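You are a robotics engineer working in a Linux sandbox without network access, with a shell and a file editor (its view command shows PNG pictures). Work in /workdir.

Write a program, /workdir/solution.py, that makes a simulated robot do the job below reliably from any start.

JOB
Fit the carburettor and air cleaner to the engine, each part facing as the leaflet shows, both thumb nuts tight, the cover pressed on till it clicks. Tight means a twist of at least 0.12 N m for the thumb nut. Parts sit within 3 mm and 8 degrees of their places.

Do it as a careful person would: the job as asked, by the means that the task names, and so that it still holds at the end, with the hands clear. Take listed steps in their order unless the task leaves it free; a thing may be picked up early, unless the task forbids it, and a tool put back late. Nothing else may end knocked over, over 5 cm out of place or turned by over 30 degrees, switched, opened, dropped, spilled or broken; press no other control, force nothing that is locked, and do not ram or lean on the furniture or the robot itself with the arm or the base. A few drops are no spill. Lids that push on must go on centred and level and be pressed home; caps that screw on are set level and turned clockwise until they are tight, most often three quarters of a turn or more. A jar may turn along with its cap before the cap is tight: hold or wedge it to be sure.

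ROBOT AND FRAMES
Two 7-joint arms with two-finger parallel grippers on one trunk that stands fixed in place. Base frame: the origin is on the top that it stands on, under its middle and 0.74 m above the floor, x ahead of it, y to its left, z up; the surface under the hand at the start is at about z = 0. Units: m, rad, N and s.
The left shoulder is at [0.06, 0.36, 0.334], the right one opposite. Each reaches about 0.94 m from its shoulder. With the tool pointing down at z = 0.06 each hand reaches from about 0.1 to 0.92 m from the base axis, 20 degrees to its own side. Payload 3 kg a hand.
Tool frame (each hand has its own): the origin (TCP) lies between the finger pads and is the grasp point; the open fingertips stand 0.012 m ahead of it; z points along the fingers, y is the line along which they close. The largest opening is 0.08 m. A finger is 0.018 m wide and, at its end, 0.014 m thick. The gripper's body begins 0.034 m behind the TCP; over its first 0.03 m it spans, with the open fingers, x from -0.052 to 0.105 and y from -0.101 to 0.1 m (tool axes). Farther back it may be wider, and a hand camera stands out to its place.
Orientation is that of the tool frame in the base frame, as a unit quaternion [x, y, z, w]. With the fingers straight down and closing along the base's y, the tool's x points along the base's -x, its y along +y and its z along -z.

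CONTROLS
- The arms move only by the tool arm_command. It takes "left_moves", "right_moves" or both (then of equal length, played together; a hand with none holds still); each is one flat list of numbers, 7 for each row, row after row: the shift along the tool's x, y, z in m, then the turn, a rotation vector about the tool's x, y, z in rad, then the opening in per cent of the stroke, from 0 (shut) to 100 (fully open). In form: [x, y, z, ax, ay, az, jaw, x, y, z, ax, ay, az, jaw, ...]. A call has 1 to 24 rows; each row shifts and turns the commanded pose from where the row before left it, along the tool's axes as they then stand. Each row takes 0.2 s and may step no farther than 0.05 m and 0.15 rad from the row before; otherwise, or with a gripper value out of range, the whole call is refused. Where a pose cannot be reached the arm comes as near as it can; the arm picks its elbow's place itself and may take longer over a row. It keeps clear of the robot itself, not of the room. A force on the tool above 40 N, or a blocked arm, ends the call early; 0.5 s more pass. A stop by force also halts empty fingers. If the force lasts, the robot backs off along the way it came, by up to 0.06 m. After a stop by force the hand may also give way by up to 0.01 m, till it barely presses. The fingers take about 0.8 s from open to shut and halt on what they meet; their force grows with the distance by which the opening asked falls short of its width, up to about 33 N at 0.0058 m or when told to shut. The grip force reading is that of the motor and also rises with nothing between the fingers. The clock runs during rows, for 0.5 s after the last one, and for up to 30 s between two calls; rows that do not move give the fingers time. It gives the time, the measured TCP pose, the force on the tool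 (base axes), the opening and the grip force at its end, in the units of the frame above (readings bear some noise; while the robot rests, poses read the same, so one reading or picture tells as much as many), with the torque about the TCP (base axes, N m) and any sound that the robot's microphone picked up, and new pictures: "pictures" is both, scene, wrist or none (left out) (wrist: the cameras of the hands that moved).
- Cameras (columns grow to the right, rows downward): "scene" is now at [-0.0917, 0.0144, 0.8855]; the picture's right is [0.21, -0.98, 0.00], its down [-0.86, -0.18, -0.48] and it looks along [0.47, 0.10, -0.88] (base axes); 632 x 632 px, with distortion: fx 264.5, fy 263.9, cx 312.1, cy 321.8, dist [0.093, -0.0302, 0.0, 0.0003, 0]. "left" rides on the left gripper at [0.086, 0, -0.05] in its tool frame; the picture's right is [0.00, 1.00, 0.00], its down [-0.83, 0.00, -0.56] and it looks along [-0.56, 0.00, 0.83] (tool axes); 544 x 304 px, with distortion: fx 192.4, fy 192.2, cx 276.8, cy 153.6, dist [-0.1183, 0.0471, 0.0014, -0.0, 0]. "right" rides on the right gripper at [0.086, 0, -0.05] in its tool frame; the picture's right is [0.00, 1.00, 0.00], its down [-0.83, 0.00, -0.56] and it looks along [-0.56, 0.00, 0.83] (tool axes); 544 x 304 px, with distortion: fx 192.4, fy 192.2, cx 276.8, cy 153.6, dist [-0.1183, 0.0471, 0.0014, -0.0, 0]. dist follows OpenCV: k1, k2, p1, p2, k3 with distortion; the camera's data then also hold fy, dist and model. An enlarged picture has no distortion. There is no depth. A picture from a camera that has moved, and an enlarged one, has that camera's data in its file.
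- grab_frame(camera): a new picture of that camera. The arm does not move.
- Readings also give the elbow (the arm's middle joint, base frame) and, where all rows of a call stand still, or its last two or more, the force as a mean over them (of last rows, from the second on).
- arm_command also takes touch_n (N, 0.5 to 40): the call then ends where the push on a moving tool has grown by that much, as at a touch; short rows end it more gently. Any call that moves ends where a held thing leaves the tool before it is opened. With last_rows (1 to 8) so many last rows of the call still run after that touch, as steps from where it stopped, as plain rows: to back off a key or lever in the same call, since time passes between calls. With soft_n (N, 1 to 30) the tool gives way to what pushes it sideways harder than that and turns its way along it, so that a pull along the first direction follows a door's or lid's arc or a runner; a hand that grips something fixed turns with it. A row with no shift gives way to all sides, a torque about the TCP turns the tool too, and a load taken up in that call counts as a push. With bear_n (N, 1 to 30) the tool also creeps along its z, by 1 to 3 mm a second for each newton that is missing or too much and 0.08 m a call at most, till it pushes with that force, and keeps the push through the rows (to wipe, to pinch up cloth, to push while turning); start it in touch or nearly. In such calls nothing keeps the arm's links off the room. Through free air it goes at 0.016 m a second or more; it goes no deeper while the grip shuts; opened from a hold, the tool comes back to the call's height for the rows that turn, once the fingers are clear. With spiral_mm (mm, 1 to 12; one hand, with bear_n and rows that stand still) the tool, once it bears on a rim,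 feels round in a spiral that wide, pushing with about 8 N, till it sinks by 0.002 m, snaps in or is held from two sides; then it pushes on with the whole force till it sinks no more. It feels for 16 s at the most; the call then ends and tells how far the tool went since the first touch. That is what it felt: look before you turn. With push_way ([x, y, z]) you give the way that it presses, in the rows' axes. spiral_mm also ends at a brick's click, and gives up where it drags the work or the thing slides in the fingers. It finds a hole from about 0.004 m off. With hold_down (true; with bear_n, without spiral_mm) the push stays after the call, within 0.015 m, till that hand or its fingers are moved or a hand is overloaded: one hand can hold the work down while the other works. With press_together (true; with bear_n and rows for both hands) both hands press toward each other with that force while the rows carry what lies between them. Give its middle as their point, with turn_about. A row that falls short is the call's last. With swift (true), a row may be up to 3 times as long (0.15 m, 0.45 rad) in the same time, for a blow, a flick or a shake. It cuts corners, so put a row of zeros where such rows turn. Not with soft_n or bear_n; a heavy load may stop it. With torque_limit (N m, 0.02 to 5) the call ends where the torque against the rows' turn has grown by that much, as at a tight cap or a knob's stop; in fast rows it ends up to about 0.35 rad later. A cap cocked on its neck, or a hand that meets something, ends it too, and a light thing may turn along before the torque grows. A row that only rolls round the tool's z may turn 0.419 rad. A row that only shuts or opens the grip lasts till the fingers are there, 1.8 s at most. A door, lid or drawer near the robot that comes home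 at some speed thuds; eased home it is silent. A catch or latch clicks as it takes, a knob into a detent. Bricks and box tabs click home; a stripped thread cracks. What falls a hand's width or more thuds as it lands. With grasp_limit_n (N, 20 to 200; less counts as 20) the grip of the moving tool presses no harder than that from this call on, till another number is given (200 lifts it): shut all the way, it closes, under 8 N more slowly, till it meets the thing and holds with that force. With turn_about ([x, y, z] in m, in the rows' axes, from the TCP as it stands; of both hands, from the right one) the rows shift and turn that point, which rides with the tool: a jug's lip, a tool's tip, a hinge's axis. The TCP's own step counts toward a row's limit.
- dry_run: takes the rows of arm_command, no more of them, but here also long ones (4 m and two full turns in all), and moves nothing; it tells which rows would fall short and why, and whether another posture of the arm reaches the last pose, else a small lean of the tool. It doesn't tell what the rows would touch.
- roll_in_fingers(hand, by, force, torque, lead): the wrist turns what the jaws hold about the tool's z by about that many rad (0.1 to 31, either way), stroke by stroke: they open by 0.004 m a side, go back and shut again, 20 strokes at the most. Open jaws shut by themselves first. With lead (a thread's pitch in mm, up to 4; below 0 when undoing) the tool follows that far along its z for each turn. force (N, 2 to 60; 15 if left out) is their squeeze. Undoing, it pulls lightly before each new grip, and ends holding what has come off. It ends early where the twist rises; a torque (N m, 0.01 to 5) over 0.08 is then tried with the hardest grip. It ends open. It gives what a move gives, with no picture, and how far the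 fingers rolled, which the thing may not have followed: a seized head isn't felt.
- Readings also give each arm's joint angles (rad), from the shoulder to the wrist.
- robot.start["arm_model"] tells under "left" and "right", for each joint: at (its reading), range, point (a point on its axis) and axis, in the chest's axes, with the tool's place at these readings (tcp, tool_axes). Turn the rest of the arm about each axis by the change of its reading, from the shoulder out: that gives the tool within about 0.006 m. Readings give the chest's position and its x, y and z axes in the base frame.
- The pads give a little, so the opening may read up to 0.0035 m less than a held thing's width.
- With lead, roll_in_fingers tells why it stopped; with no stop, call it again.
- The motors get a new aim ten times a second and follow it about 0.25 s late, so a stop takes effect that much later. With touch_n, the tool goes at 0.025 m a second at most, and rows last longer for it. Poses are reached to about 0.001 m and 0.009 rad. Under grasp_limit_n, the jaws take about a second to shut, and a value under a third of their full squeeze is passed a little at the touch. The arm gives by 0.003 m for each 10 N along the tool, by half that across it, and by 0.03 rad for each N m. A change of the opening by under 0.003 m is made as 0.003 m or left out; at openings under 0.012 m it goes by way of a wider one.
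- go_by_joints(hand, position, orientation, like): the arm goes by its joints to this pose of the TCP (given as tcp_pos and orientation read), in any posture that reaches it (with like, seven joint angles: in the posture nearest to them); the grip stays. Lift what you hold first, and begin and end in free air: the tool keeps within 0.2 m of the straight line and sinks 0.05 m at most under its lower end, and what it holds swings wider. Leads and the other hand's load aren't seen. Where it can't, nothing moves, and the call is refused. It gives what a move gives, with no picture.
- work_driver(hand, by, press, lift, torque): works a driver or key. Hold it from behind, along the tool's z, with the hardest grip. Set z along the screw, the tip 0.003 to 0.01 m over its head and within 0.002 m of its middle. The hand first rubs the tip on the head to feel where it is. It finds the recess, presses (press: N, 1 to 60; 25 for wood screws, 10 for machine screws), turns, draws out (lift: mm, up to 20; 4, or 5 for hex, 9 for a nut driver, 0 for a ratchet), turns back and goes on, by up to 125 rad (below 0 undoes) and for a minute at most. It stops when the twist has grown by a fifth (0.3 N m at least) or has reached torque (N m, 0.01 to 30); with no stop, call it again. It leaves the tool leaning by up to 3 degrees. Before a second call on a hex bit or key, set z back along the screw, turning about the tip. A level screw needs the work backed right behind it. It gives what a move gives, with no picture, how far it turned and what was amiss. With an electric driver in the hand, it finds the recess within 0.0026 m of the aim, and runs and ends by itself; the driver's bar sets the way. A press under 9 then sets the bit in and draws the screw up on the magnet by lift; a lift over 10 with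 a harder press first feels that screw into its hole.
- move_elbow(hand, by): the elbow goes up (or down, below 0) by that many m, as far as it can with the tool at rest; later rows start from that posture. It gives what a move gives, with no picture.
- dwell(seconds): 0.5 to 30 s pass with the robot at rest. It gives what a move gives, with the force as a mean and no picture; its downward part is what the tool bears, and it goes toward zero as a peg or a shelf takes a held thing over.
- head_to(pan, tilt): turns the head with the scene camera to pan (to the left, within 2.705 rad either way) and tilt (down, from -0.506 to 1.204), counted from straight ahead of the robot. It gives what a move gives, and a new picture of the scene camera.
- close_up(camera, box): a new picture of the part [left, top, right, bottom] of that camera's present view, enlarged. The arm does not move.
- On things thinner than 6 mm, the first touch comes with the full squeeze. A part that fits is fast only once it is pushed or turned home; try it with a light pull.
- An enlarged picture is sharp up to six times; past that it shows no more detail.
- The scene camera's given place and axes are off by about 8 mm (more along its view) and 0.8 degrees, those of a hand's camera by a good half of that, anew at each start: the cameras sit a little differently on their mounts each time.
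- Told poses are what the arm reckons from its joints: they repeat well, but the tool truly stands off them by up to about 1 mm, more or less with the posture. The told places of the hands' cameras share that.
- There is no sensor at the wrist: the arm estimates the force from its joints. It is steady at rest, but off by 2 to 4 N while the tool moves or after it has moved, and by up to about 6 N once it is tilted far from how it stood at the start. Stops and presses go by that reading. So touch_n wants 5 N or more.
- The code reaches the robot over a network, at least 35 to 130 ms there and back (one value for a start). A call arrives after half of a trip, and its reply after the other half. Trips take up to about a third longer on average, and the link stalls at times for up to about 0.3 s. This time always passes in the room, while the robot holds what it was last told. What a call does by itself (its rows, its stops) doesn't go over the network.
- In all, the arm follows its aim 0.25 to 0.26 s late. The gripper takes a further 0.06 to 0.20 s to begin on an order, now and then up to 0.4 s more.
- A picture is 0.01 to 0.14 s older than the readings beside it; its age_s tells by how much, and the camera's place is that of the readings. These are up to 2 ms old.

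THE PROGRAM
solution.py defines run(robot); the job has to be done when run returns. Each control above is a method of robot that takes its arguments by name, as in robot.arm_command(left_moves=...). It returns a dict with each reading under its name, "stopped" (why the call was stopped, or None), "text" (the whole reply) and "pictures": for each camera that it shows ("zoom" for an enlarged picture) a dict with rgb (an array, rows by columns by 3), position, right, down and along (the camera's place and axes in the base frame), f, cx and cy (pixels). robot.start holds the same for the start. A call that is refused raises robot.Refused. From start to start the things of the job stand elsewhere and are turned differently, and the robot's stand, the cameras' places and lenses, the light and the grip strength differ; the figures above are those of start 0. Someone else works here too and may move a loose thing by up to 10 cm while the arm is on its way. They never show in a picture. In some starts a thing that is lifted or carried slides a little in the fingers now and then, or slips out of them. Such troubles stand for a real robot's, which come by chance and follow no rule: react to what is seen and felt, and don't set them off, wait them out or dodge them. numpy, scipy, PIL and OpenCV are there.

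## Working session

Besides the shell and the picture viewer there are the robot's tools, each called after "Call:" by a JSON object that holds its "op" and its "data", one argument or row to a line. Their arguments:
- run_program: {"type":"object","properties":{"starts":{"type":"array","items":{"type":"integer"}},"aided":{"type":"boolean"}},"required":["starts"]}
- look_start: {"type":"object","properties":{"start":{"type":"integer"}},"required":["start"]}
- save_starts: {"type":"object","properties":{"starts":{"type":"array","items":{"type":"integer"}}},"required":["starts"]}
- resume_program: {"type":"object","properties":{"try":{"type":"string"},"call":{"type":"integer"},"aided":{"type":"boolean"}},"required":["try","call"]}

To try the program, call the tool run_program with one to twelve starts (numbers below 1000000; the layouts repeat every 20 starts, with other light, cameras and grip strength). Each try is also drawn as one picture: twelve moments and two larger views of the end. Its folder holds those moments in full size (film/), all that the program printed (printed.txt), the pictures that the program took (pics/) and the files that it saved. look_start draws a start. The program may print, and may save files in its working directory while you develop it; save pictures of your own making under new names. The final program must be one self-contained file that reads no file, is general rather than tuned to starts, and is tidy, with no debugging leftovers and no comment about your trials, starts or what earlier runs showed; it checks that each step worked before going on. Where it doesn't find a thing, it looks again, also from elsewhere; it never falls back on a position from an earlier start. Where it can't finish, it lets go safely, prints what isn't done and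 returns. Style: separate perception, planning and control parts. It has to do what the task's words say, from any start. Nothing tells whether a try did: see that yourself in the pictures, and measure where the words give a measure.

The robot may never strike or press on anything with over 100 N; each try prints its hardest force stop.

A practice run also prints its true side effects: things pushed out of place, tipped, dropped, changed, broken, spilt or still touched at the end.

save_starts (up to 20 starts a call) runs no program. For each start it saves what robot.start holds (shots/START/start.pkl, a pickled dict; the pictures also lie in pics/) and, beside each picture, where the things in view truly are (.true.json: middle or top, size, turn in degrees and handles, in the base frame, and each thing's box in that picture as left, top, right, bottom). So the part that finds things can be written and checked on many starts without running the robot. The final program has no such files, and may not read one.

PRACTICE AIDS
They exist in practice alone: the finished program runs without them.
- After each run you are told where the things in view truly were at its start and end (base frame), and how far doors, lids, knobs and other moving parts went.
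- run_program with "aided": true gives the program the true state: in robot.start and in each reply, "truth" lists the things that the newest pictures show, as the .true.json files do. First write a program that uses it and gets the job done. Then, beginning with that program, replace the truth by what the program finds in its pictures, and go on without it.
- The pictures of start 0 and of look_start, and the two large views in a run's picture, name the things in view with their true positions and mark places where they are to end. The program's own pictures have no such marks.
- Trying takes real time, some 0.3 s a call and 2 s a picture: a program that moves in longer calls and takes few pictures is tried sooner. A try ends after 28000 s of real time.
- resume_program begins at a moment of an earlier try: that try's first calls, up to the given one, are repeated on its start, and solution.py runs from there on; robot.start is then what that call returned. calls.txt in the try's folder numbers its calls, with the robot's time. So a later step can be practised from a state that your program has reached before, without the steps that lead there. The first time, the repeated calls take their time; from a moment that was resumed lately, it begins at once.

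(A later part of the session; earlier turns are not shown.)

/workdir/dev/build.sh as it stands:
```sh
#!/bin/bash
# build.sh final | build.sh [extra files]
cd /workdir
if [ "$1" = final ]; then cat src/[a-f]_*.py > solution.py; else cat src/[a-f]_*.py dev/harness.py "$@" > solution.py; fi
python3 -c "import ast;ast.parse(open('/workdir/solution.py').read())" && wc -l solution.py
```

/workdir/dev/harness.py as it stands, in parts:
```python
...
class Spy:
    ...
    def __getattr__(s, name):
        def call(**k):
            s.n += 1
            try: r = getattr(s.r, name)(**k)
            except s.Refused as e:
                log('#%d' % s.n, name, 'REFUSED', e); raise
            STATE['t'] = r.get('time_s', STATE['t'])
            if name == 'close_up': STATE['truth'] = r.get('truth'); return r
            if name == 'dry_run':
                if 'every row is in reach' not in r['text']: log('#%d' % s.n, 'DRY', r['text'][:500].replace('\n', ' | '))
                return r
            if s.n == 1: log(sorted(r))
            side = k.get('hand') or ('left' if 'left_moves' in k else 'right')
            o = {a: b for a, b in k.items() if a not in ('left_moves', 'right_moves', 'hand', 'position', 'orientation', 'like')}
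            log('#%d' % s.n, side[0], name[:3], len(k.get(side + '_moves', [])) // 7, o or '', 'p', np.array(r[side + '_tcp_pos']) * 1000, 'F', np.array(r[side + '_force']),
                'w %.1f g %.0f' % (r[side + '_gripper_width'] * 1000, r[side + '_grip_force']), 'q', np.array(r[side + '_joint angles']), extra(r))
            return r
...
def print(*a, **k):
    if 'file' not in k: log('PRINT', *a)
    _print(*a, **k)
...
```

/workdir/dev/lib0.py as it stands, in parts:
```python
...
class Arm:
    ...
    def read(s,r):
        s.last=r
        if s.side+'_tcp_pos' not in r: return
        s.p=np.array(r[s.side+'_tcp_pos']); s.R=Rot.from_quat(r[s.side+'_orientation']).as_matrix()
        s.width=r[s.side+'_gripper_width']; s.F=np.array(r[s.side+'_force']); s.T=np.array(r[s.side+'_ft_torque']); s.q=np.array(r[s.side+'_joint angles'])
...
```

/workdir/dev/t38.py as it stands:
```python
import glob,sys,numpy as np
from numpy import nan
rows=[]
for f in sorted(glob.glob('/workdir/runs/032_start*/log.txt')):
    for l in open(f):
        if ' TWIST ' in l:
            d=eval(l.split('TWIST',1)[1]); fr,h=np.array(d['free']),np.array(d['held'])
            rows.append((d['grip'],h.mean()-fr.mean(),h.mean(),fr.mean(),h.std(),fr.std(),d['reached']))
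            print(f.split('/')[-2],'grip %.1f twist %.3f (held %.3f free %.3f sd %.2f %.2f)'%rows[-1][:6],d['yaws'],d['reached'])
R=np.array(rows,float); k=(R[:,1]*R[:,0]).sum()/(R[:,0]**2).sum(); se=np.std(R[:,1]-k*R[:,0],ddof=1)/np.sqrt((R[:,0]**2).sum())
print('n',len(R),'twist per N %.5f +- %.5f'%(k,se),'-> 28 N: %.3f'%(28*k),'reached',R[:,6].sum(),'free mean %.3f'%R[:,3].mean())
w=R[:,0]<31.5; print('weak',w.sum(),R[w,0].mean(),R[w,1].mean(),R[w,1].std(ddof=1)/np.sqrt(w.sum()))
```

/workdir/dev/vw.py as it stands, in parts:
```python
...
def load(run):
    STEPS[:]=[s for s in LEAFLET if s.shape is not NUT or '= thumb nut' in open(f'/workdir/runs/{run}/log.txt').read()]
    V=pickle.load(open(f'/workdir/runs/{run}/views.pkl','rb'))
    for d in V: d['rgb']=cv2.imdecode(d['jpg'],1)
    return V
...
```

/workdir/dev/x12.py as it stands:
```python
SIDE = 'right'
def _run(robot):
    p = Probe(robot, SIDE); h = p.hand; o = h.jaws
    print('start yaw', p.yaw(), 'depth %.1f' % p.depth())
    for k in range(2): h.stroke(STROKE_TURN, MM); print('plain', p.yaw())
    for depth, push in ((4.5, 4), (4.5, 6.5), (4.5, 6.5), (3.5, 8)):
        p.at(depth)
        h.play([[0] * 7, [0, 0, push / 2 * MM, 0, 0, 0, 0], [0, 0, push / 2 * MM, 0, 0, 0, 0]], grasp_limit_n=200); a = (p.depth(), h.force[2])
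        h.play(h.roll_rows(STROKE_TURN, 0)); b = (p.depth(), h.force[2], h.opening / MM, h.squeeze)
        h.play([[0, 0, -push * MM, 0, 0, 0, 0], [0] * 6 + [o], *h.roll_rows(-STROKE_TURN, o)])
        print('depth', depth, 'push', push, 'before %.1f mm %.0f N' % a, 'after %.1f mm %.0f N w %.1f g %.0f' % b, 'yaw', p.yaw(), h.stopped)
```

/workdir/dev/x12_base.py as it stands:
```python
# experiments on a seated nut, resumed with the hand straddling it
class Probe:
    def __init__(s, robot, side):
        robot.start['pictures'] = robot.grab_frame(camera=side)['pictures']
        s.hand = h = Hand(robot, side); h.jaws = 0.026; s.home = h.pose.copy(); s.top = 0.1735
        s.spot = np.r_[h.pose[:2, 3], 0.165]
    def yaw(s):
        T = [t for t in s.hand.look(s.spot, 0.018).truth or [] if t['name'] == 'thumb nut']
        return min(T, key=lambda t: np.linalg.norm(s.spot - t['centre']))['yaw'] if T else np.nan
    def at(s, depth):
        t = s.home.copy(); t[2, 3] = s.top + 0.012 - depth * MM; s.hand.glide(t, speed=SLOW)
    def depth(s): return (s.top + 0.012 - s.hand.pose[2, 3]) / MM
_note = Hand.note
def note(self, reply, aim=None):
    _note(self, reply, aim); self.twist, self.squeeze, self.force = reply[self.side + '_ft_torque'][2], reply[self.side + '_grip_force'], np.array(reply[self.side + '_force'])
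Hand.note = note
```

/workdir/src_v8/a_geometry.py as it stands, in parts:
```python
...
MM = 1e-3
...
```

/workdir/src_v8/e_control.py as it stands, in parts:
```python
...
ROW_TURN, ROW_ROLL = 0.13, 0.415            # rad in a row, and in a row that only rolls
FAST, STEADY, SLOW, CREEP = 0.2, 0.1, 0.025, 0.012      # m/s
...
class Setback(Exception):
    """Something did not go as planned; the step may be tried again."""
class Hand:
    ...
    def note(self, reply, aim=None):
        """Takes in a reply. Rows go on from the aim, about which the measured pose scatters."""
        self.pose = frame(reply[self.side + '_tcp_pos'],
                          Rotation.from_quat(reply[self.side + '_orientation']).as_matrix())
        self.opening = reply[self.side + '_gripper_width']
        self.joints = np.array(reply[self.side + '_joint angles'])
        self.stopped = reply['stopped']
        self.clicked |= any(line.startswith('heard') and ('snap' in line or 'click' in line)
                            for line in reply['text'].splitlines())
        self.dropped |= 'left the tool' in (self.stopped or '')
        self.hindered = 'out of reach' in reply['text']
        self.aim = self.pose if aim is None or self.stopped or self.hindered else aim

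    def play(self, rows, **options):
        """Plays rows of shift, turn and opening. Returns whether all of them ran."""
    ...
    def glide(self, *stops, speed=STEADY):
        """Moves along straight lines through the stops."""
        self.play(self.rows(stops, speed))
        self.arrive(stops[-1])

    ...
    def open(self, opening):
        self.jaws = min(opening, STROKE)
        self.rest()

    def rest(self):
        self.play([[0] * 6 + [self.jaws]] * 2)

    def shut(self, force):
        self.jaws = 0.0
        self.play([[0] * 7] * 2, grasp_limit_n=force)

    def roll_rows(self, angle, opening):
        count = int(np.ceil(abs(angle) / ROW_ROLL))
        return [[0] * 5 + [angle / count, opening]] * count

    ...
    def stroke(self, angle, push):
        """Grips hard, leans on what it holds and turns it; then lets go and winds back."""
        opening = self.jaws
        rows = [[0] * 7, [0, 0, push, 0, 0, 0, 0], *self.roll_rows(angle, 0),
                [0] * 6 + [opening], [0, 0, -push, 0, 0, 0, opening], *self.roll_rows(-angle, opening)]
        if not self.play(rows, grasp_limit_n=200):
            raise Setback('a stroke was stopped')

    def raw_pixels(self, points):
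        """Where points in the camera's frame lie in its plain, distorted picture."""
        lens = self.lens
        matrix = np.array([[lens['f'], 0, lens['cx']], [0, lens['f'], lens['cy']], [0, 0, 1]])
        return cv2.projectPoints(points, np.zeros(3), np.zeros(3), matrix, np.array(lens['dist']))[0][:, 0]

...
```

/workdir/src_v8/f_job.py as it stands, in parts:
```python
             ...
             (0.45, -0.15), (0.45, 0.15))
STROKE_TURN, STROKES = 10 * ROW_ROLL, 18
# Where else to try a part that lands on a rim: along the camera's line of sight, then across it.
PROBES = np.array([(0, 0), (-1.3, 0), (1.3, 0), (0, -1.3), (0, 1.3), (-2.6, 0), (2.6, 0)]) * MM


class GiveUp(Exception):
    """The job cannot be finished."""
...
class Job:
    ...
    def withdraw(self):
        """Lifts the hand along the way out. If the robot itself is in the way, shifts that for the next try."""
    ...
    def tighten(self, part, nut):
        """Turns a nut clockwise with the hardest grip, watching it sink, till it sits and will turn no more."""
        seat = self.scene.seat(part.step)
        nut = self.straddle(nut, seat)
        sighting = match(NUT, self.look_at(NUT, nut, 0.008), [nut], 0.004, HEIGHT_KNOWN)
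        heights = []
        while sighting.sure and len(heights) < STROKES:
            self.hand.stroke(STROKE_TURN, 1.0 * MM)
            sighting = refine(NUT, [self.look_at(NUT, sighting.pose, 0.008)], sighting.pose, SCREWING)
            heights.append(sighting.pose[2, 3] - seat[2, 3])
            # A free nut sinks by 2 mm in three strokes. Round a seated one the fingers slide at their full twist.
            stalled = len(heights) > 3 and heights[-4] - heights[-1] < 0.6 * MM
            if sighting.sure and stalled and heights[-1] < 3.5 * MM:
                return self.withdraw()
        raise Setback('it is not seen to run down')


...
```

```bash
cd /workdir && sed -i "s/if name == 'close_up': STATE/if name in ('close_up', 'grab_frame'): STATE/" dev/harness.py && sed -n 80,130p dev/harness.py && cat runs/033_start146/printed.txt | tail -20 && dev/build.sh dev/x12_base.py dev/x12.py
```

```text
    log('=====', step.shape.name, 'cpu %.1f' % time.process_time(), 'real %.0f' % (time.time() - T0))
    try: return _fit(self, step)
    finally: pickle.dump(VIEWS, open('views.pkl', 'wb'))
Job.fit = fit
_print = print
def print(*a, **k):
    if 'file' not in k: log('PRINT', *a)
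    _print(*a, **k)
T0 = time.time()
_run = run
def run(robot):
    try: _run(Spy(robot))
    except Exception:
        log(traceback.format_exc()); _print(traceback.format_exc()[-300:])
    log('END cpu %.1f' % time.process_time(), 'real %.0f' % (time.time() - T0))
    pickle.dump(VIEWS, open('views.pkl', 'wb'))
% s.n, side[0], name[:3], len(k.get(side + '_moves', [])) // 7, o or '', 'p', np.array(r[side + '_tcp_pos']) * 1000, 'F', np.array(r[side + '_force']),
                                                                                                     ~^^^^^^^^^^^^^^^^^^^
KeyError: 'right_tcp_pos'

2026 solution.py
```

Call:
{"op": "resume_program", "data": {
  "try": "032_start146",
  "call": 257,
  "aided": true
}}

```text
start 146: the program ran to its end; ended at 377 s after 26 calls; force stops 0; side effects: none; picture: runs/034_start146/film.png
truly, at the start (base frame, m): intake gasket middle [0.29, 0.225, 0.02], turned -90.0 degrees; insulator block middle [0.168, 0.203, 0.008], turned 176.0 degrees; baffle plate middle [0.299, 0.415, 0.031], turned -90.0 degrees; intake gasket middle [0.37, 0.225, 0.02], turned -90.0 degrees; new carburettor middle [0.46, 0.392, 0.027], turned -107.0 degrees; filter base middle [0.437, -0.145, 0.017], turned -90.0 degrees; pleated element middle [0.503, -0.282, 0.026], turned 12.0 degrees; pre-filter sleeve middle [0.288, -0.14, 0.025], turned -90.0 degrees; thumb nut middle [0.442, 0.271, 0.019], turned 10.0 degrees; thumb nut middle [0.18, 0.026, 0.009], turned 162.0 degrees; filter cover middle [0.27, -0.319, 0.038], turned -19.0 degrees; intake leaflet middle [0.652, 0.042, 0.133], turned -89.0 degrees; short engine middle [0.375, 0.055, 0.09], turned -90.0 degrees; intake kit board middle [0.375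, 0.05, 0.01], turned -90.0 degrees; towel middle [0.338, 0.604, 0.022], its own corners [[0.307, 0.686, 0.003], [0.23, 0.609, 0.008], [0.449, 0.548, 0.003], [0.395, 0.674, 0.021]], 25% lying open
truly, at the end (base frame, m): new carburettor middle [0.368, 0.052, 0.136], turned -90.0 degrees; filter base middle [0.376, 0.05, 0.16], turned -90.0 degrees; pleated element middle [0.503, -0.282, 0.026], turned 12.0 degrees; pre-filter sleeve middle [0.288, -0.14, 0.025], turned -90.0 degrees; thumb nut middle [0.442, 0.271, 0.019], turned 10.0 degrees; thumb nut middle [0.375, 0.028, 0.165], turned 101.0 degrees; filter cover middle [0.27, -0.319, 0.038], turned -19.0 degrees; short engine middle [0.375, 0.055, 0.09], turned -90.0 degrees; intake kit board middle [0.375, 0.05, 0.01], turned -90.0 degrees; intake leaflet middle [0.652, 0.042, 0.133], turned -89.0 degrees; towel middle [0.338, 0.604, 0.022], its own corners [[0.307, 0.686, 0.003], [0.23, 0.609, 0.008], [0.449, 0.548, 0.003], [0.395, 0.674, 0.021]], 25% lying open
start yaw 107.0 depth 10.0
plain 106.0
plain 105.0
depth 4.5 push 4 before 3.9 mm 6 N after 5.5 mm 4 N w 14.9 g 28 yaw 104.0 None
depth 4.5 push 6.5 before 4.8 mm 12 N after 5.5 mm 12 N w 14.9 g 28 yaw 103.0 None
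depth 4.5 push 6.5 before 4.9 mm 13 N after 5.5 mm 11 N w 14.9 g 28 yaw 102.0 None
depth 3.5 push 8 before 4.2 mm 15 N after 5.6 mm 11 N w 14.9 g 28 yaw 101.0 None
```

```bash
cd /workdir && cat > dev/x13.py <<'E'
SIDE = 'right'
def _run(robot):
    p = Probe(robot, SIDE); h = p.hand; o = h.jaws
    print('start yaw', p.yaw(), 'depth %.1f' % p.depth())
    out = []
    for k in range(7): h.stroke(STROKE_TURN, MM); out.append(p.yaw())
    print('plain', out)
    out = []
    for k in range(2):
        h.play([[0] * 7] * 2 + [[0] * 5 + [0.05, 0]] * 20, grasp_limit_n=200)
        h.play([[0] * 6 + [o], *h.roll_rows(-1.0, o)]); out.append(p.yaw())
    print('slow', out)
    out = []
    for k in range(2):
        h.play([[0] * 7] * 2 + [[0] * 5 + [0.2, 0]] * 20, grasp_limit_n=200)
        h.play([[0] * 6 + [o], *h.roll_rows(-4.0, o)]); out.append(p.yaw())
    print('mid', out)
E
dev/build.sh dev/x12_base.py dev/x13.py
```

```text
2032 solution.py
```

Call:
{"op": "resume_program", "data": {
  "try": "032_start146",
  "call": 257,
  "aided": true
}}

```text
start 146: the program ran to its end; ended at 406 s after 28 calls; force stops 0; side effects: none; picture: runs/035_start146/film.png
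truly, at the start (base frame, m): intake gasket middle [0.29, 0.225, 0.02], turned -90.0 degrees; insulator block middle [0.168, 0.203, 0.008], turned 176.0 degrees; baffle plate middle [0.299, 0.415, 0.031], turned -90.0 degrees; intake gasket middle [0.37, 0.225, 0.02], turned -90.0 degrees; new carburettor middle [0.46, 0.392, 0.027], turned -107.0 degrees; filter base middle [0.437, -0.145, 0.017], turned -90.0 degrees; pleated element middle [0.503, -0.282, 0.026], turned 12.0 degrees; pre-filter sleeve middle [0.288, -0.14, 0.025], turned -90.0 degrees; thumb nut middle [0.442, 0.271, 0.019], turned 10.0 degrees; thumb nut middle [0.18, 0.026, 0.009], turned 162.0 degrees; filter cover middle [0.27, -0.319, 0.038], turned -19.0 degrees; intake leaflet middle [0.652, 0.042, 0.133], turned -89.0 degrees; short engine middle [0.375, 0.055, 0.09], turned -90.0 degrees; intake kit board middle [0.375, 0.05, 0.01], turned -90.0 degrees; towel middle [0.338, 0.604, 0.022], its own corners [[0.307, 0.686, 0.003], [0.23, 0.609, 0.008], [0.449, 0.548, 0.003], [0.395, 0.674, 0.021]], 25% lying open
truly, at the end (base frame, m): new carburettor middle [0.368, 0.052, 0.136], turned -90.0 degrees; filter base middle [0.376, 0.05, 0.16], turned -90.0 degrees; pleated element middle [0.503, -0.282, 0.026], turned 12.0 degrees; pre-filter sleeve middle [0.288, -0.14, 0.025], turned -90.0 degrees; thumb nut middle [0.442, 0.271, 0.019], turned 10.0 degrees; thumb nut middle [0.375, 0.028, 0.165], turned 98.0 degrees; filter cover middle [0.27, -0.319, 0.038], turned -19.0 degrees; short engine middle [0.375, 0.055, 0.09], turned -90.0 degrees; intake kit board middle [0.375, 0.05, 0.01], turned -90.0 degrees; intake leaflet middle [0.652, 0.042, 0.133], turned -89.0 degrees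; towel middle [0.338, 0.604, 0.022], its own corners [[0.307, 0.686, 0.003], [0.23, 0.609, 0.008], [0.449, 0.548, 0.003], [0.395, 0.674, 0.021]], 25% lying open
start yaw 107.0 depth 10.0
plain [105.0, 104.0, 103.0, 102.0, 102.0, 101.0, 101.0]
slow [100.0, 100.0]
mid [99.0, 98.0]
```

```bash
cd /workdir && cat dev/x11.py && python3 dev/t38.py 2>&1 | cut -c1-330 | head -50; grep -n "NUT = " -A8 src/b_catalogue.py
```

```text
# measure the twist that each finished nut stands
_note = Hand.note
def note(self, reply, aim=None):
    _note(self, reply, aim); self.twist, self.squeeze = reply[self.side + '_ft_torque'][2], reply[self.side + '_grip_force']
Hand.note = note
_tighten = Job.tighten
def tighten(self, part, nut):
    self.withdraw = lambda: None
    try: _tighten(self, part, nut)
    finally: del self.withdraw
    hand, seat = self.hand, self.scene.seat(part.step)
    def yaw():
        T = [t for t in self.look_at(NUT, seat, 0.008).truth or [] if t['name'] == 'thumb nut']
        return min(T, key=lambda t: np.linalg.norm(seat[:3, 3] - t['centre']))['yaw'] if T else np.nan
    y0, opening, R, g = yaw(), hand.jaws, {0: [], 1: []}, []
    for gripping in (0, 1, 0, 1):
        jaw = 0 if gripping else opening
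        if gripping: hand.play([[0] * 7] * 2, grasp_limit_n=200); g.append(hand.squeeze)
        for k in range(10):
            hand.play([[0] * 5 + [ROW_ROLL, jaw]]); R[gripping].append(hand.twist)
        hand.play([[0] * 6 + [opening]] + hand.roll_rows(-STROKE_TURN, opening))
    y1 = yaw()
    r = hand.robot.roll_in_fingers(hand=hand.side, by=0.6, force=60, torque=0.12); hand.note(r)
    log('TWIST', repr(dict(grip=float(np.mean(g)), free=R[0], held=R[1], yaws=(y0, y1, yaw()), reached='rose' in (r['stopped'] or ''))))
    self.withdraw()
Job.tighten = tighten
032_start137 grip 30.0 twist 0.034 (held -0.086 free -0.120 sd 0.06 0.08) (24.0, 22.0, 22.0) True
032_start137 grip 30.0 twist 0.080 (held -0.028 free -0.107 sd 0.10 0.06) (10.0, 9.0, 8.0) False
032_start145 grip 29.4 twist 0.039 (held 0.058 free 0.019 sd 0.09 0.07) (-23.0, -26.0, -26.0) True
032_start145 grip 29.7 twist 0.055 (held 0.066 free 0.011 sd 0.08 0.07) (103.0, 102.0, 102.0) True
032_start146 grip 28.1 twist 0.040 (held -0.008 free -0.048 sd 0.13 0.08) (107.0, 103.0, 103.0) False
032_start146 grip 28.2 twist 0.045 (held 0.043 free -0.001 sd 0.08 0.07) (-48.0, -49.0, -49.0) True
032_start150 grip 30.3 twist 0.036 (held -0.003 free -0.039 sd 0.09 0.07) (-158.0, -160.0, -160.0) True
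032_start150 grip 30.0 twist 0.004 (held 0.021 free 0.017 sd 0.10 0.09) (12.0, 11.0, 10.0) False
032_start153 grip 43.1 twist 0.078 (held 0.078 free 0.001 sd 0.08 0.06) (-116.0, -118.0, -118.0) True
032_start153 grip 42.8 twist 0.083 (held -0.034 free -0.117 sd 0.09 0.07) (173.0, 172.0, 172.0) True
032_start154 grip 37.2 twist 0.040 (held 0.097 free 0.058 sd 0.10 0.06) (16.0, 14.0, 14.0) True
032_start154 grip 37.0 twist 0.073 (held -0.004 free -0.076 sd 0.10 0.08) (43.0, 42.0, 42.0) True
032_start155 grip 29.1 twist 0.026 (held -0.052 free -0.077 sd 0.08 0.07) (179.0, 178.0, 177.0) False
032_start155 grip 28.9 twist 0.082 (held -0.045 free -0.127 sd 0.06 0.08) (-48.0, -49.0, -49.0) True
032_start156 grip 35.4 twist 0.081 (held 0.091 free 0.010 sd 0.06 0.08) (77.0, 75.0, 75.0) True
032_start156 grip 35.2 twist 0.073 (held 0.078 free 0.004 sd 0.09 0.09) (140.0, 139.0, 139.0) True
032_start158 grip 36.2 twist 0.067 (held 0.083 free 0.016 sd 0.08 0.05) (-179.0, 179.0, 179.0) True
032_start158 grip 35.8 twist 0.096 (held 0.122 free 0.027 sd 0.12 0.06) (-20.0, -21.0, -21.0) True
032_start160 grip 45.0 twist 0.121 (held 0.110 free -0.010 sd 0.10 0.09) (-13.0, -15.0, -15.0) True
032_start162 grip 34.0 twist 0.023 (held 0.066 free 0.043 sd 0.10 0.07) (-98.0, -101.0, -101.0) True
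032_start162 grip 34.0 twist 0.033 (held 0.045 free 0.013 sd 0.11 0.06) (-105.0, -107.0, -106.0) True
032_start164 grip 39.8 twist 0.087 (held 0.249 free 0.162 sd 0.12 0.09) (172.0, 169.0, 169.0) True
032_start164 grip 39.9 twist 0.096 (held 0.214 free 0.118 sd 0.10 0.11) (16.0, 15.0, 15.0) True
n 23 twist per N 0.00180 +- 0.00014 -> 28 N: 0.050 reached 19.0 free mean -0.010
weak 10 29.394999999999992 0.0439 0.007428847674961289
186:NUT = Shape(
187-    'thumb nut', [('yellow', np.vstack([ring_of_points(z, 6) for z in (8.5, 17)]))], 17,
188-    rests=(ON_SIDE,), layings=(0, 28, 90, 120, 180), proof=0.8, squeeze=200,
189-    edges=[circle(16.7, 7.9, spacing=1.3), circle(17, 4.1), circle(0.3, 7.9, spacing=1.3), circle(0, 4.1)],
190-    shafts=[(0, 8, 1, 16)], solids=[prism(0, 17, 7.9)],
191-    grips=[Grip((0, 0, 12), 0, 16, margin=6), Grip((0, 0, 5), 0, 16, margin=6, cost=1),
192-           *(Grip((0, 0, 8.5), angle, width, margin=6, roll=90, swing=23, spare=True, cost=cost)
193-             for angle, width, cost in ((0, 17, 1), (25, 20, 3), (-25, 20, 3), (65, 20, 3), (-65, 20, 3)))])
194-NUT_BANDS = ((1.5, 2.5, 3.5), (12.5, 13.5, 14.5))       # heights in the plain band and in the knurling
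```

```bash
cd /workdir && grep -h " rol " runs/032_start*/log.txt | sed 's/.*q \[[^]]*\]//' | sort | uniq -c | cut -c1-420; grep -h " rol " runs/0[01]*/log.txt 2>/dev/null | sed 's/.*q \[[^]]*\]//' | sort | uniq -c | cut -c1-420 | head
```

```text
      7  fingers rolled: 0.0 | strokes: 2 | stopped: the twist at the wrist rose to the torque asked for
      3  fingers rolled: 0.017 | strokes: 2 | stopped: the twist at the wrist rose to the torque asked for
      6  fingers rolled: 0.035 | strokes: 2 | stopped: the twist at the wrist rose to the torque asked for
      1  fingers rolled: 0.14 | strokes: 2 | stopped: the twist at the wrist rose to the torque asked for
      1  fingers rolled: 0.244 | strokes: 2 | stopped: the twist at the wrist rose to the torque asked for
      1  fingers rolled: 0.262 | strokes: 2 | stopped: the twist at the wrist rose to the torque asked for
      2  fingers rolled: 0.593 | strokes: 1
      2  fingers rolled: 0.593 | strokes: 2
```

```bash
cd /workdir && cp -r src src_v9 && python3 - <<'E'
import re
p='src/e_control.py'; s=open(p).read()
s=s.replace("""        self.opening = reply[self.side + '_gripper_width']
""","""        self.opening, self.squeeze = reply[self.side + '_gripper_width'], reply[self.side + '_grip_force']
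""")
s=s.replace("""    def raw_pixels(self, points):""","""    def strength(self):
        \"\"\"The force of the hardest grip on what stands between the fingers.\"\"\"
        opening = self.jaws
        self.shut(200)
        force = self.squeeze
        self.open(opening)
        return force

    def meets_twist(self, torque):
        \"\"\"Tries to turn what stands between the fingers. Returns whether the twist rose to the torque.\"\"\"
        start = self.aim
        self.note(self.robot.roll_in_fingers(hand=self.side, by=0.6, force=60, torque=torque))
        risen = 'rose to the torque' in (self.stopped or '')
        self.rest()
        self.glide(start, speed=SLOW)
        return risen

    def raw_pixels(self, points):""")
open(p,'w').write(s)
p='src/f_job.py'; s=open(p).read()
s=s.replace("""STROKE_TURN, STROKES = 10 * ROW_ROLL, 18
""","""STROKE_TURN, STROKES = 10 * ROW_ROLL, 18
TIGHT = 0.12            # N m
AMPLE_GRIP = 37         # N; a grip this strong is well past that twist as soon as it slides round a nut
""")
s=s.replace("""                return self.withdraw()
        raise Setback('it is not seen to run down')
""","""                return self.cinch()
        raise Setback('it is not seen to run down')

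    def cinch(self):
        \"\"\"Gives a seated nut its last strokes, the more the weaker the grip is, till it stands the twist.\"\"\"
        hand = self.hand
        needed = int(np.clip(AMPLE_GRIP - hand.strength(), 0, 8))
        for strokes in range(needed + 12):
            if strokes >= needed and hand.meets_twist(TIGHT):
                return self.withdraw()
            hand.stroke(STROKE_TURN, 1.0 * MM)
        raise GiveUp('a thumb nut does not come tight')
""")
open(p,'w').write(s)
E
cat > dev/x14.py <<'E'
SIDE = 'right'
def _run(robot):
    p = Probe(robot, SIDE); h = p.hand; o = h.jaws
    print('start yaw', p.yaw(), 'strength', h.strength(), h.opening)
    out = []
    for t in (0.12, 0.2, 0.15, 0.12, 0.2, 0.15, 0.12, 0.1, 0.1, 0.12, 0.135, 0.135):
        out.append((t, h.meets_twist(t)))
    print(out, p.yaw(), 'depth %.1f' % p.depth(), h.joints[6], (h.pose[:3, 3] - p.home[:3, 3]) * 1000)
E
dev/build.sh dev/x12_base.py dev/x14.py
```

```text
2052 solution.py
```

Call:
{"op": "resume_program", "data": {
  "try": "032_start146",
  "call": 257,
  "aided": true
}}

```text
start 146: the program ran to its end; ended at 502 s after 41 calls; force stops 0; side effects: none; picture: runs/036_start146/film.png
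truly, at the start (base frame, m): intake gasket middle [0.29, 0.225, 0.02], turned -90.0 degrees; insulator block middle [0.168, 0.203, 0.008], turned 176.0 degrees; baffle plate middle [0.299, 0.415, 0.031], turned -90.0 degrees; intake gasket middle [0.37, 0.225, 0.02], turned -90.0 degrees; new carburettor middle [0.46, 0.392, 0.027], turned -107.0 degrees; filter base middle [0.437, -0.145, 0.017], turned -90.0 degrees; pleated element middle [0.503, -0.282, 0.026], turned 12.0 degrees; pre-filter sleeve middle [0.288, -0.14, 0.025], turned -90.0 degrees; thumb nut middle [0.442, 0.271, 0.019], turned 10.0 degrees; thumb nut middle [0.18, 0.026, 0.009], turned 162.0 degrees; filter cover middle [0.27, -0.319, 0.038], turned -19.0 degrees; intake leaflet middle [0.652, 0.042, 0.133], turned -89.0 degrees; short engine middle [0.375, 0.055, 0.09], turned -90.0 degrees; intake kit board middle [0.375, 0.05, 0.01], turned -90.0 degrees; towel middle [0.338, 0.604, 0.022], its own corners [[0.307, 0.686, 0.003], [0.23, 0.609, 0.008], [0.449, 0.548, 0.003], [0.395, 0.674, 0.021]], 25% lying open
truly, at the end (base frame, m): new carburettor middle [0.368, 0.052, 0.136], turned -90.0 degrees; filter base middle [0.375, 0.051, 0.16], turned -90.0 degrees; pleated element middle [0.503, -0.282, 0.026], turned 12.0 degrees; pre-filter sleeve middle [0.288, -0.14, 0.025], turned -90.0 degrees; thumb nut middle [0.442, 0.271, 0.019], turned 10.0 degrees; thumb nut middle [0.375, 0.028, 0.165], turned 118.0 degrees; filter cover middle [0.27, -0.319, 0.038], turned -19.0 degrees; short engine middle [0.375, 0.055, 0.09], turned -90.0 degrees; intake kit board middle [0.375, 0.05, 0.01], turned -90.0 degrees; intake leaflet middle [0.652, 0.042, 0.133], turned -89.0 degrees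; towel middle [0.338, 0.604, 0.022], its own corners [[0.307, 0.686, 0.003], [0.23, 0.609, 0.008], [0.449, 0.548, 0.003], [0.395, 0.674, 0.021]], 25% lying open
start yaw 107.0 strength 28.2 0.0263
[(0.12, True), (0.2, False), (0.15, True), (0.12, True), (0.2, False), (0.15, True), (0.12, True), (0.1, True), (0.1, True), (0.12, True), (0.135, True), (0.135, True)] 118.0 depth 10.1 -2.813 [ 0.1  0.2 -0.1]
```

```bash
cd /workdir && cut -c1-330 runs/036_start146/log.txt | sed 's/F \[[^]]*\]//' | tail -45
```

```text
 334.6 #3 r arm 2 {'grasp_limit_n': 200} p [374.7  28.4 175.5]  w 15.3 g 28 q [ 0.7  0.1  0.2  2.4 -0.   0.6 -2.8] 
 335.7 #4 r arm 2  p [374.7  28.4 175.5]  w 26.3 g 0 q [ 0.7  0.1  0.2  2.4 -0.   0.6 -2.8] 
 335.7 PRINT start yaw 107.0 strength 28.2 0.0263
 348.1 #5 r rol 0 {'by': 0.6, 'force': 60, 'torque': 0.12} p [374.7  28.5 175.4]  w 25.0 g 0 q [ 0.7  0.1  0.2  2.4 -0.   0.6 -2.8] fingers rolled: 0.035 | strokes: 2 | stopped: the twist at the wrist rose to the torque asked for
 349.0 #6 r arm 2  p [374.7  28.5 175.4]  w 25.0 g 0 q [ 0.7  0.1  0.2  2.4 -0.   0.6 -2.8] 
 349.8 #7 r arm 1  p [374.8  28.4 175.4]  w 25.0 g 0 q [ 0.7  0.1  0.2  2.4 -0.   0.6 -2.8] 
 356.7 #8 r rol 0 {'by': 0.6, 'force': 60, 'torque': 0.2} p [374.8  28.6 175.4]  w 25.1 g 0 q [ 0.6  0.1  0.3  2.4 -0.1  0.6 -2.2] fingers rolled: 0.593 | strokes: 1
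 357.6 #9 r arm 2  p [374.8  28.6 175.4]  w 25.1 g 0 q [ 0.6  0.1  0.3  2.4 -0.1  0.6 -2.2] 
 359.2 #10 r arm 5  p [374.5  28.9 175.4]  w 25.1 g 0 q [ 0.5  0.1  0.3  2.4 -0.1  0.6 -2.8] 
 373.4 #11 r rol 0 {'by': 0.6, 'force': 60, 'torque': 0.15} p [374.9  28.6 175.3]  w 25.2 g 0 q [ 0.6  0.1  0.3  2.4 -0.1  0.6 -2.3] fingers rolled: 0.209 | strokes: 2 | stopped: the twist at the wrist rose to the torque asked for
 374.3 #12 r arm 2  p [374.9  28.6 175.3]  w 25.2 g 0 q [ 0.6  0.1  0.3  2.4 -0.1  0.6 -2.3] 
 375.6 #13 r arm 4  p [374.9  28.7 175.3]  w 25.2 g 0 q [ 0.5  0.1  0.4  2.4 -0.1  0.6 -2.8] 
 388.9 #14 r rol 0 {'by': 0.6, 'force': 60, 'torque': 0.12} p [374.9  28.7 175.2]  w 25.1 g 0 q [ 0.5  0.1  0.4  2.4 -0.1  0.6 -2.6] fingers rolled: 0.209 | strokes: 2 | stopped: the twist at the wrist rose to the torque asked for
 389.8 #15 r arm 2  p [374.9  28.7 175.2]  w 25.1 g 0 q [ 0.5  0.1  0.4  2.4 -0.1  0.6 -2.6] 
 390.8 #16 r arm 2  p [374.9  28.7 175.3]  w 25.1 g 0 q [ 0.5  0.1  0.4  2.4 -0.1  0.6 -2.8] 
 397.7 #17 r rol 0 {'by': 0.6, 'force': 60, 'torque': 0.2} p [375.   28.6 175.1]  w 25.1 g 0 q [ 0.6  0.1  0.3  2.4 -0.1  0.6 -2.2] fingers rolled: 0.593 | strokes: 1
 398.7 #18 r arm 2  p [375.   28.6 175.1]  w 25.1 g 0 q [ 0.6  0.1  0.3  2.4 -0.1  0.6 -2.2] 
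 400.4 #19 r arm 5  p [373.9  28.6 175.8]  w 25.1 g 0 q [ 0.5  0.1  0.4  2.4 -0.1  0.6 -2.8] 
 414.9 #20 r rol 0 {'by': 0.6, 'force': 60, 'torque': 0.15} p [374.2  28.5 175.6]  w 25.0 g 0 q [ 0.5  0.1  0.4  2.4 -0.1  0.6 -2.3] fingers rolled: 0.419 | strokes: 2 | stopped: the twist at the wrist rose to the torque asked for
 415.9 #21 r arm 2  p [374.2  28.5 175.6]  w 25.0 g 0 q [ 0.5  0.1  0.4  2.4 -0.1  0.6 -2.3] 
 417.4 #22 r arm 5  p [375.1  28.7 175.8]  w 25.0 g 0 q [ 0.5  0.1  0.4  2.4 -0.1  0.6 -2.8] 
 431.0 #23 r rol 0 {'by': 0.6, 'force': 60, 'torque': 0.12} p [375.4  28.7 175.7]  w 25.1 g 0 q [ 0.5  0.1  0.4  2.4 -0.1  0.6 -2.6] fingers rolled: 0.209 | strokes: 2 | stopped: the twist at the wrist rose to the torque asked for
 431.9 #24 r arm 2  p [375.4  28.7 175.7]  w 25.1 g 0 q [ 0.5  0.1  0.4  2.4 -0.1  0.6 -2.6] 
 432.9 #25 r arm 2  p [374.5  29.1 175.4]  w 25.1 g 0 q [ 0.5  0.1  0.4  2.4 -0.1  0.6 -2.8] 
 445.0 #26 r rol 0 {'by': 0.6, 'force': 60, 'torque': 0.1} p [374.7  28.8 175.3]  w 25.2 g 0 q [ 0.5  0.1  0.4  2.4 -0.1  0.6 -2.8] fingers rolled: 0.017 | strokes: 2 | stopped: the twist at the wrist rose to the torque asked for
 446.0 #27 r arm 2  p [374.7  28.8 175.3]  w 25.2 g 0 q [ 0.5  0.1  0.4  2.4 -0.1  0.6 -2.8] 
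 446.7 #28 r arm 1  p [374.8  28.8 175.3]  w 25.2 g 0 q [ 0.5  0.1  0.4  2.4 -0.1  0.6 -2.8] 
 458.9 #29 r rol 0 {'by': 0.6, 'force': 60, 'torque': 0.1} p [374.7  28.7 175.1]  w 25.1 g 0 q [ 0.5  0.1  0.4  2.4 -0.1  0.6 -2.8] fingers rolled: 0.017 | strokes: 2 | stopped: the twist at the wrist rose to the torque asked for
 459.9 #30 r arm 2  p [374.7  28.7 175.1]  w 25.1 g 0 q [ 0.5  0.1  0.4  2.4 -0.1  0.6 -2.8] 
 460.7 #31 r arm 1  p [374.8  28.7 175.1]  w 25.1 g 0 q [ 0.5  0.1  0.4  2.4 -0.1  0.6 -2.8] 
 472.7 #32 r rol 0 {'by': 0.6, 'force': 60, 'torque': 0.12} p [374.7  28.7 175. ]  w 25.1 g 0 q [ 0.5  0.1  0.4  2.4 -0.1  0.6 -2.8] fingers rolled: 0.035 | strokes: 2 | stopped: the twist at the wrist rose to the torque asked for
 473.6 #33 r arm 2  p [374.7  28.7 175. ]  w 25.1 g 0 q [ 0.5  0.1  0.4  2.4 -0.1  0.6 -2.8] 
 474.4 #34 r arm 1  p [374.8  28.7 175. ]  w 25.1 g 0 q [ 0.5  0.1  0.4  2.4 -0.1  0.6 -2.8] 
 486.5 #35 r rol 0 {'by': 0.6, 'force': 60, 'torque': 0.135} p [374.7  28.7 174.9]  w 24.8 g 0 q [ 0.5  0.1  0.4  2.4 -0.1  0.6 -2.7] fingers rolled: 0.035 | strokes: 2 | stopped: the twist at the wrist rose to the torque asked for
 487.4 #36 r arm 2  p [374.7  28.7 174.9]  w 24.8 g 0 q [ 0.5  0.1  0.4  2.4 -0.1  0.6 -2.7] 
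 488.1 #37 r arm 1  p [374.7  28.7 174.9]  w 24.8 g 0 q [ 0.5  0.1  0.4  2.4 -0.1  0.6 -2.8] 
 500.2 #38 r rol 0 {'by': 0.6, 'force': 60, 'torque': 0.135} p [374.8  28.5 174.7]  w 24.8 g 0 q [ 0.5  0.1  0.4  2.4 -0.1  0.6 -2.7] fingers rolled: 0.035 | strokes: 2 | stopped: the twist at the wrist rose to the torque asked for
 501.2 #39 r arm 2  p [374.8  28.5 174.7]  w 24.8 g 0 q [ 0.5  0.1  0.4  2.4 -0.1  0.6 -2.7] 
 501.9 #40 r arm 1  p [374.6  28.7 175.4]  w 24.8 g 0 q [ 0.5  0.1  0.4  2.4 -0.1  0.6 -2.8] 
 501.9 PRINT [(0.12, True), (0.2, False), (0.15, True), (0.12, True), (0.2, False), (0.15, True), (0.12, True), (0.1, True), (0.1, True), (0.12, True), (0.135, True), (0.135, True)] 118.0 depth 10.1 -2.813 [ 0.1  0.2 -0.1]
 501.9 END cpu 0.9 real 869
```

```bash
cd /workdir && cat > dev/t39.py <<'E'
import pickle, sys, glob, numpy as np
for d in sorted(glob.glob('runs/%s_start*' % sys.argv[1])):
    V = pickle.load(open(d + '/views.pkl', 'rb')); tr = {}
    for v in V:
        for t in v['truth'] or []:
            if t['name'] == 'thumb nut' and 0.163 < t['centre'][2] < 0.1658 and abs(t['centre'][0] - 0.375) < 0.004:
                tr.setdefault(round(t['centre'][1] / 0.03), []).append((round(v['t']), int(t['yaw']), v['tag'][:7]))
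    print(d[-8:])
    for k, L in tr.items():
        out, last = [], None
        for i, e in enumerate(L):
            if e[1] != last or i == len(L) - 1: out.append('%d:%d%s' % (e[0], e[1], '' if e[2] == 'tighten' else '(' + e[2] + ')'))
            last = e[1]
        print('   ', ' '.join(out[-9:]))
E
python3 dev/t39.py 029
```

```text
start141
    350:144 356:97 362:96 368:95 596:95(sight_s)
    465:-35 471:-90 596:-90(sight_s)
start142
    374:-29 380:-81 386:-82 393:-83 615:-83(sight_s)
    488:-37 494:-89 500:-90 615:-90(sight_s)
start143
    340:-89 346:-152 352:-153 358:-154 563:-154(sight_s)
    457:34 463:-27 475:-28 563:-28(sight_s)
start144
    350:-124 356:172 362:171 558:171(sight_s)
    450:89 456:23 462:22 468:21 558:21(sight_s)
start145
    351:47 356:-8 560:-8(sight_s)
    454:162 459:114 560:114(sight_s)
start146
    356:152 362:118 368:117 374:116 462:117 574:117(sight_s)
    468:-3 474:-35 486:-36 574:-36(sight_s)
start147
    332:114 338:64 344:63 350:62 587:62(sight_s)
    437:-87 443:-145 449:-146 587:-146(sight_s)
start148
    378:130 384:84 390:83 396:82 614:82(sight_s)
    493:-149 499:152 614:152(sight_s)
start149
    343:141 350:95 356:94 361:93 577:93(sight_s)
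    467:-96 473:-157 577:-157(sight_s)
start150
    327:36 333:-35 339:-37 345:-38 570:-38(sight_s)
    438:52 444:1 570:1(sight_s)
start151
    314:-101 320:-143 523:-143(sight_s)
    415:69 421:26 433:25 523:25(sight_s)
start152
    350:109 356:63 363:61 599:61(sight_s)
    470:-133 476:161 552:162(sight_s) 599:162(sight_s)
```

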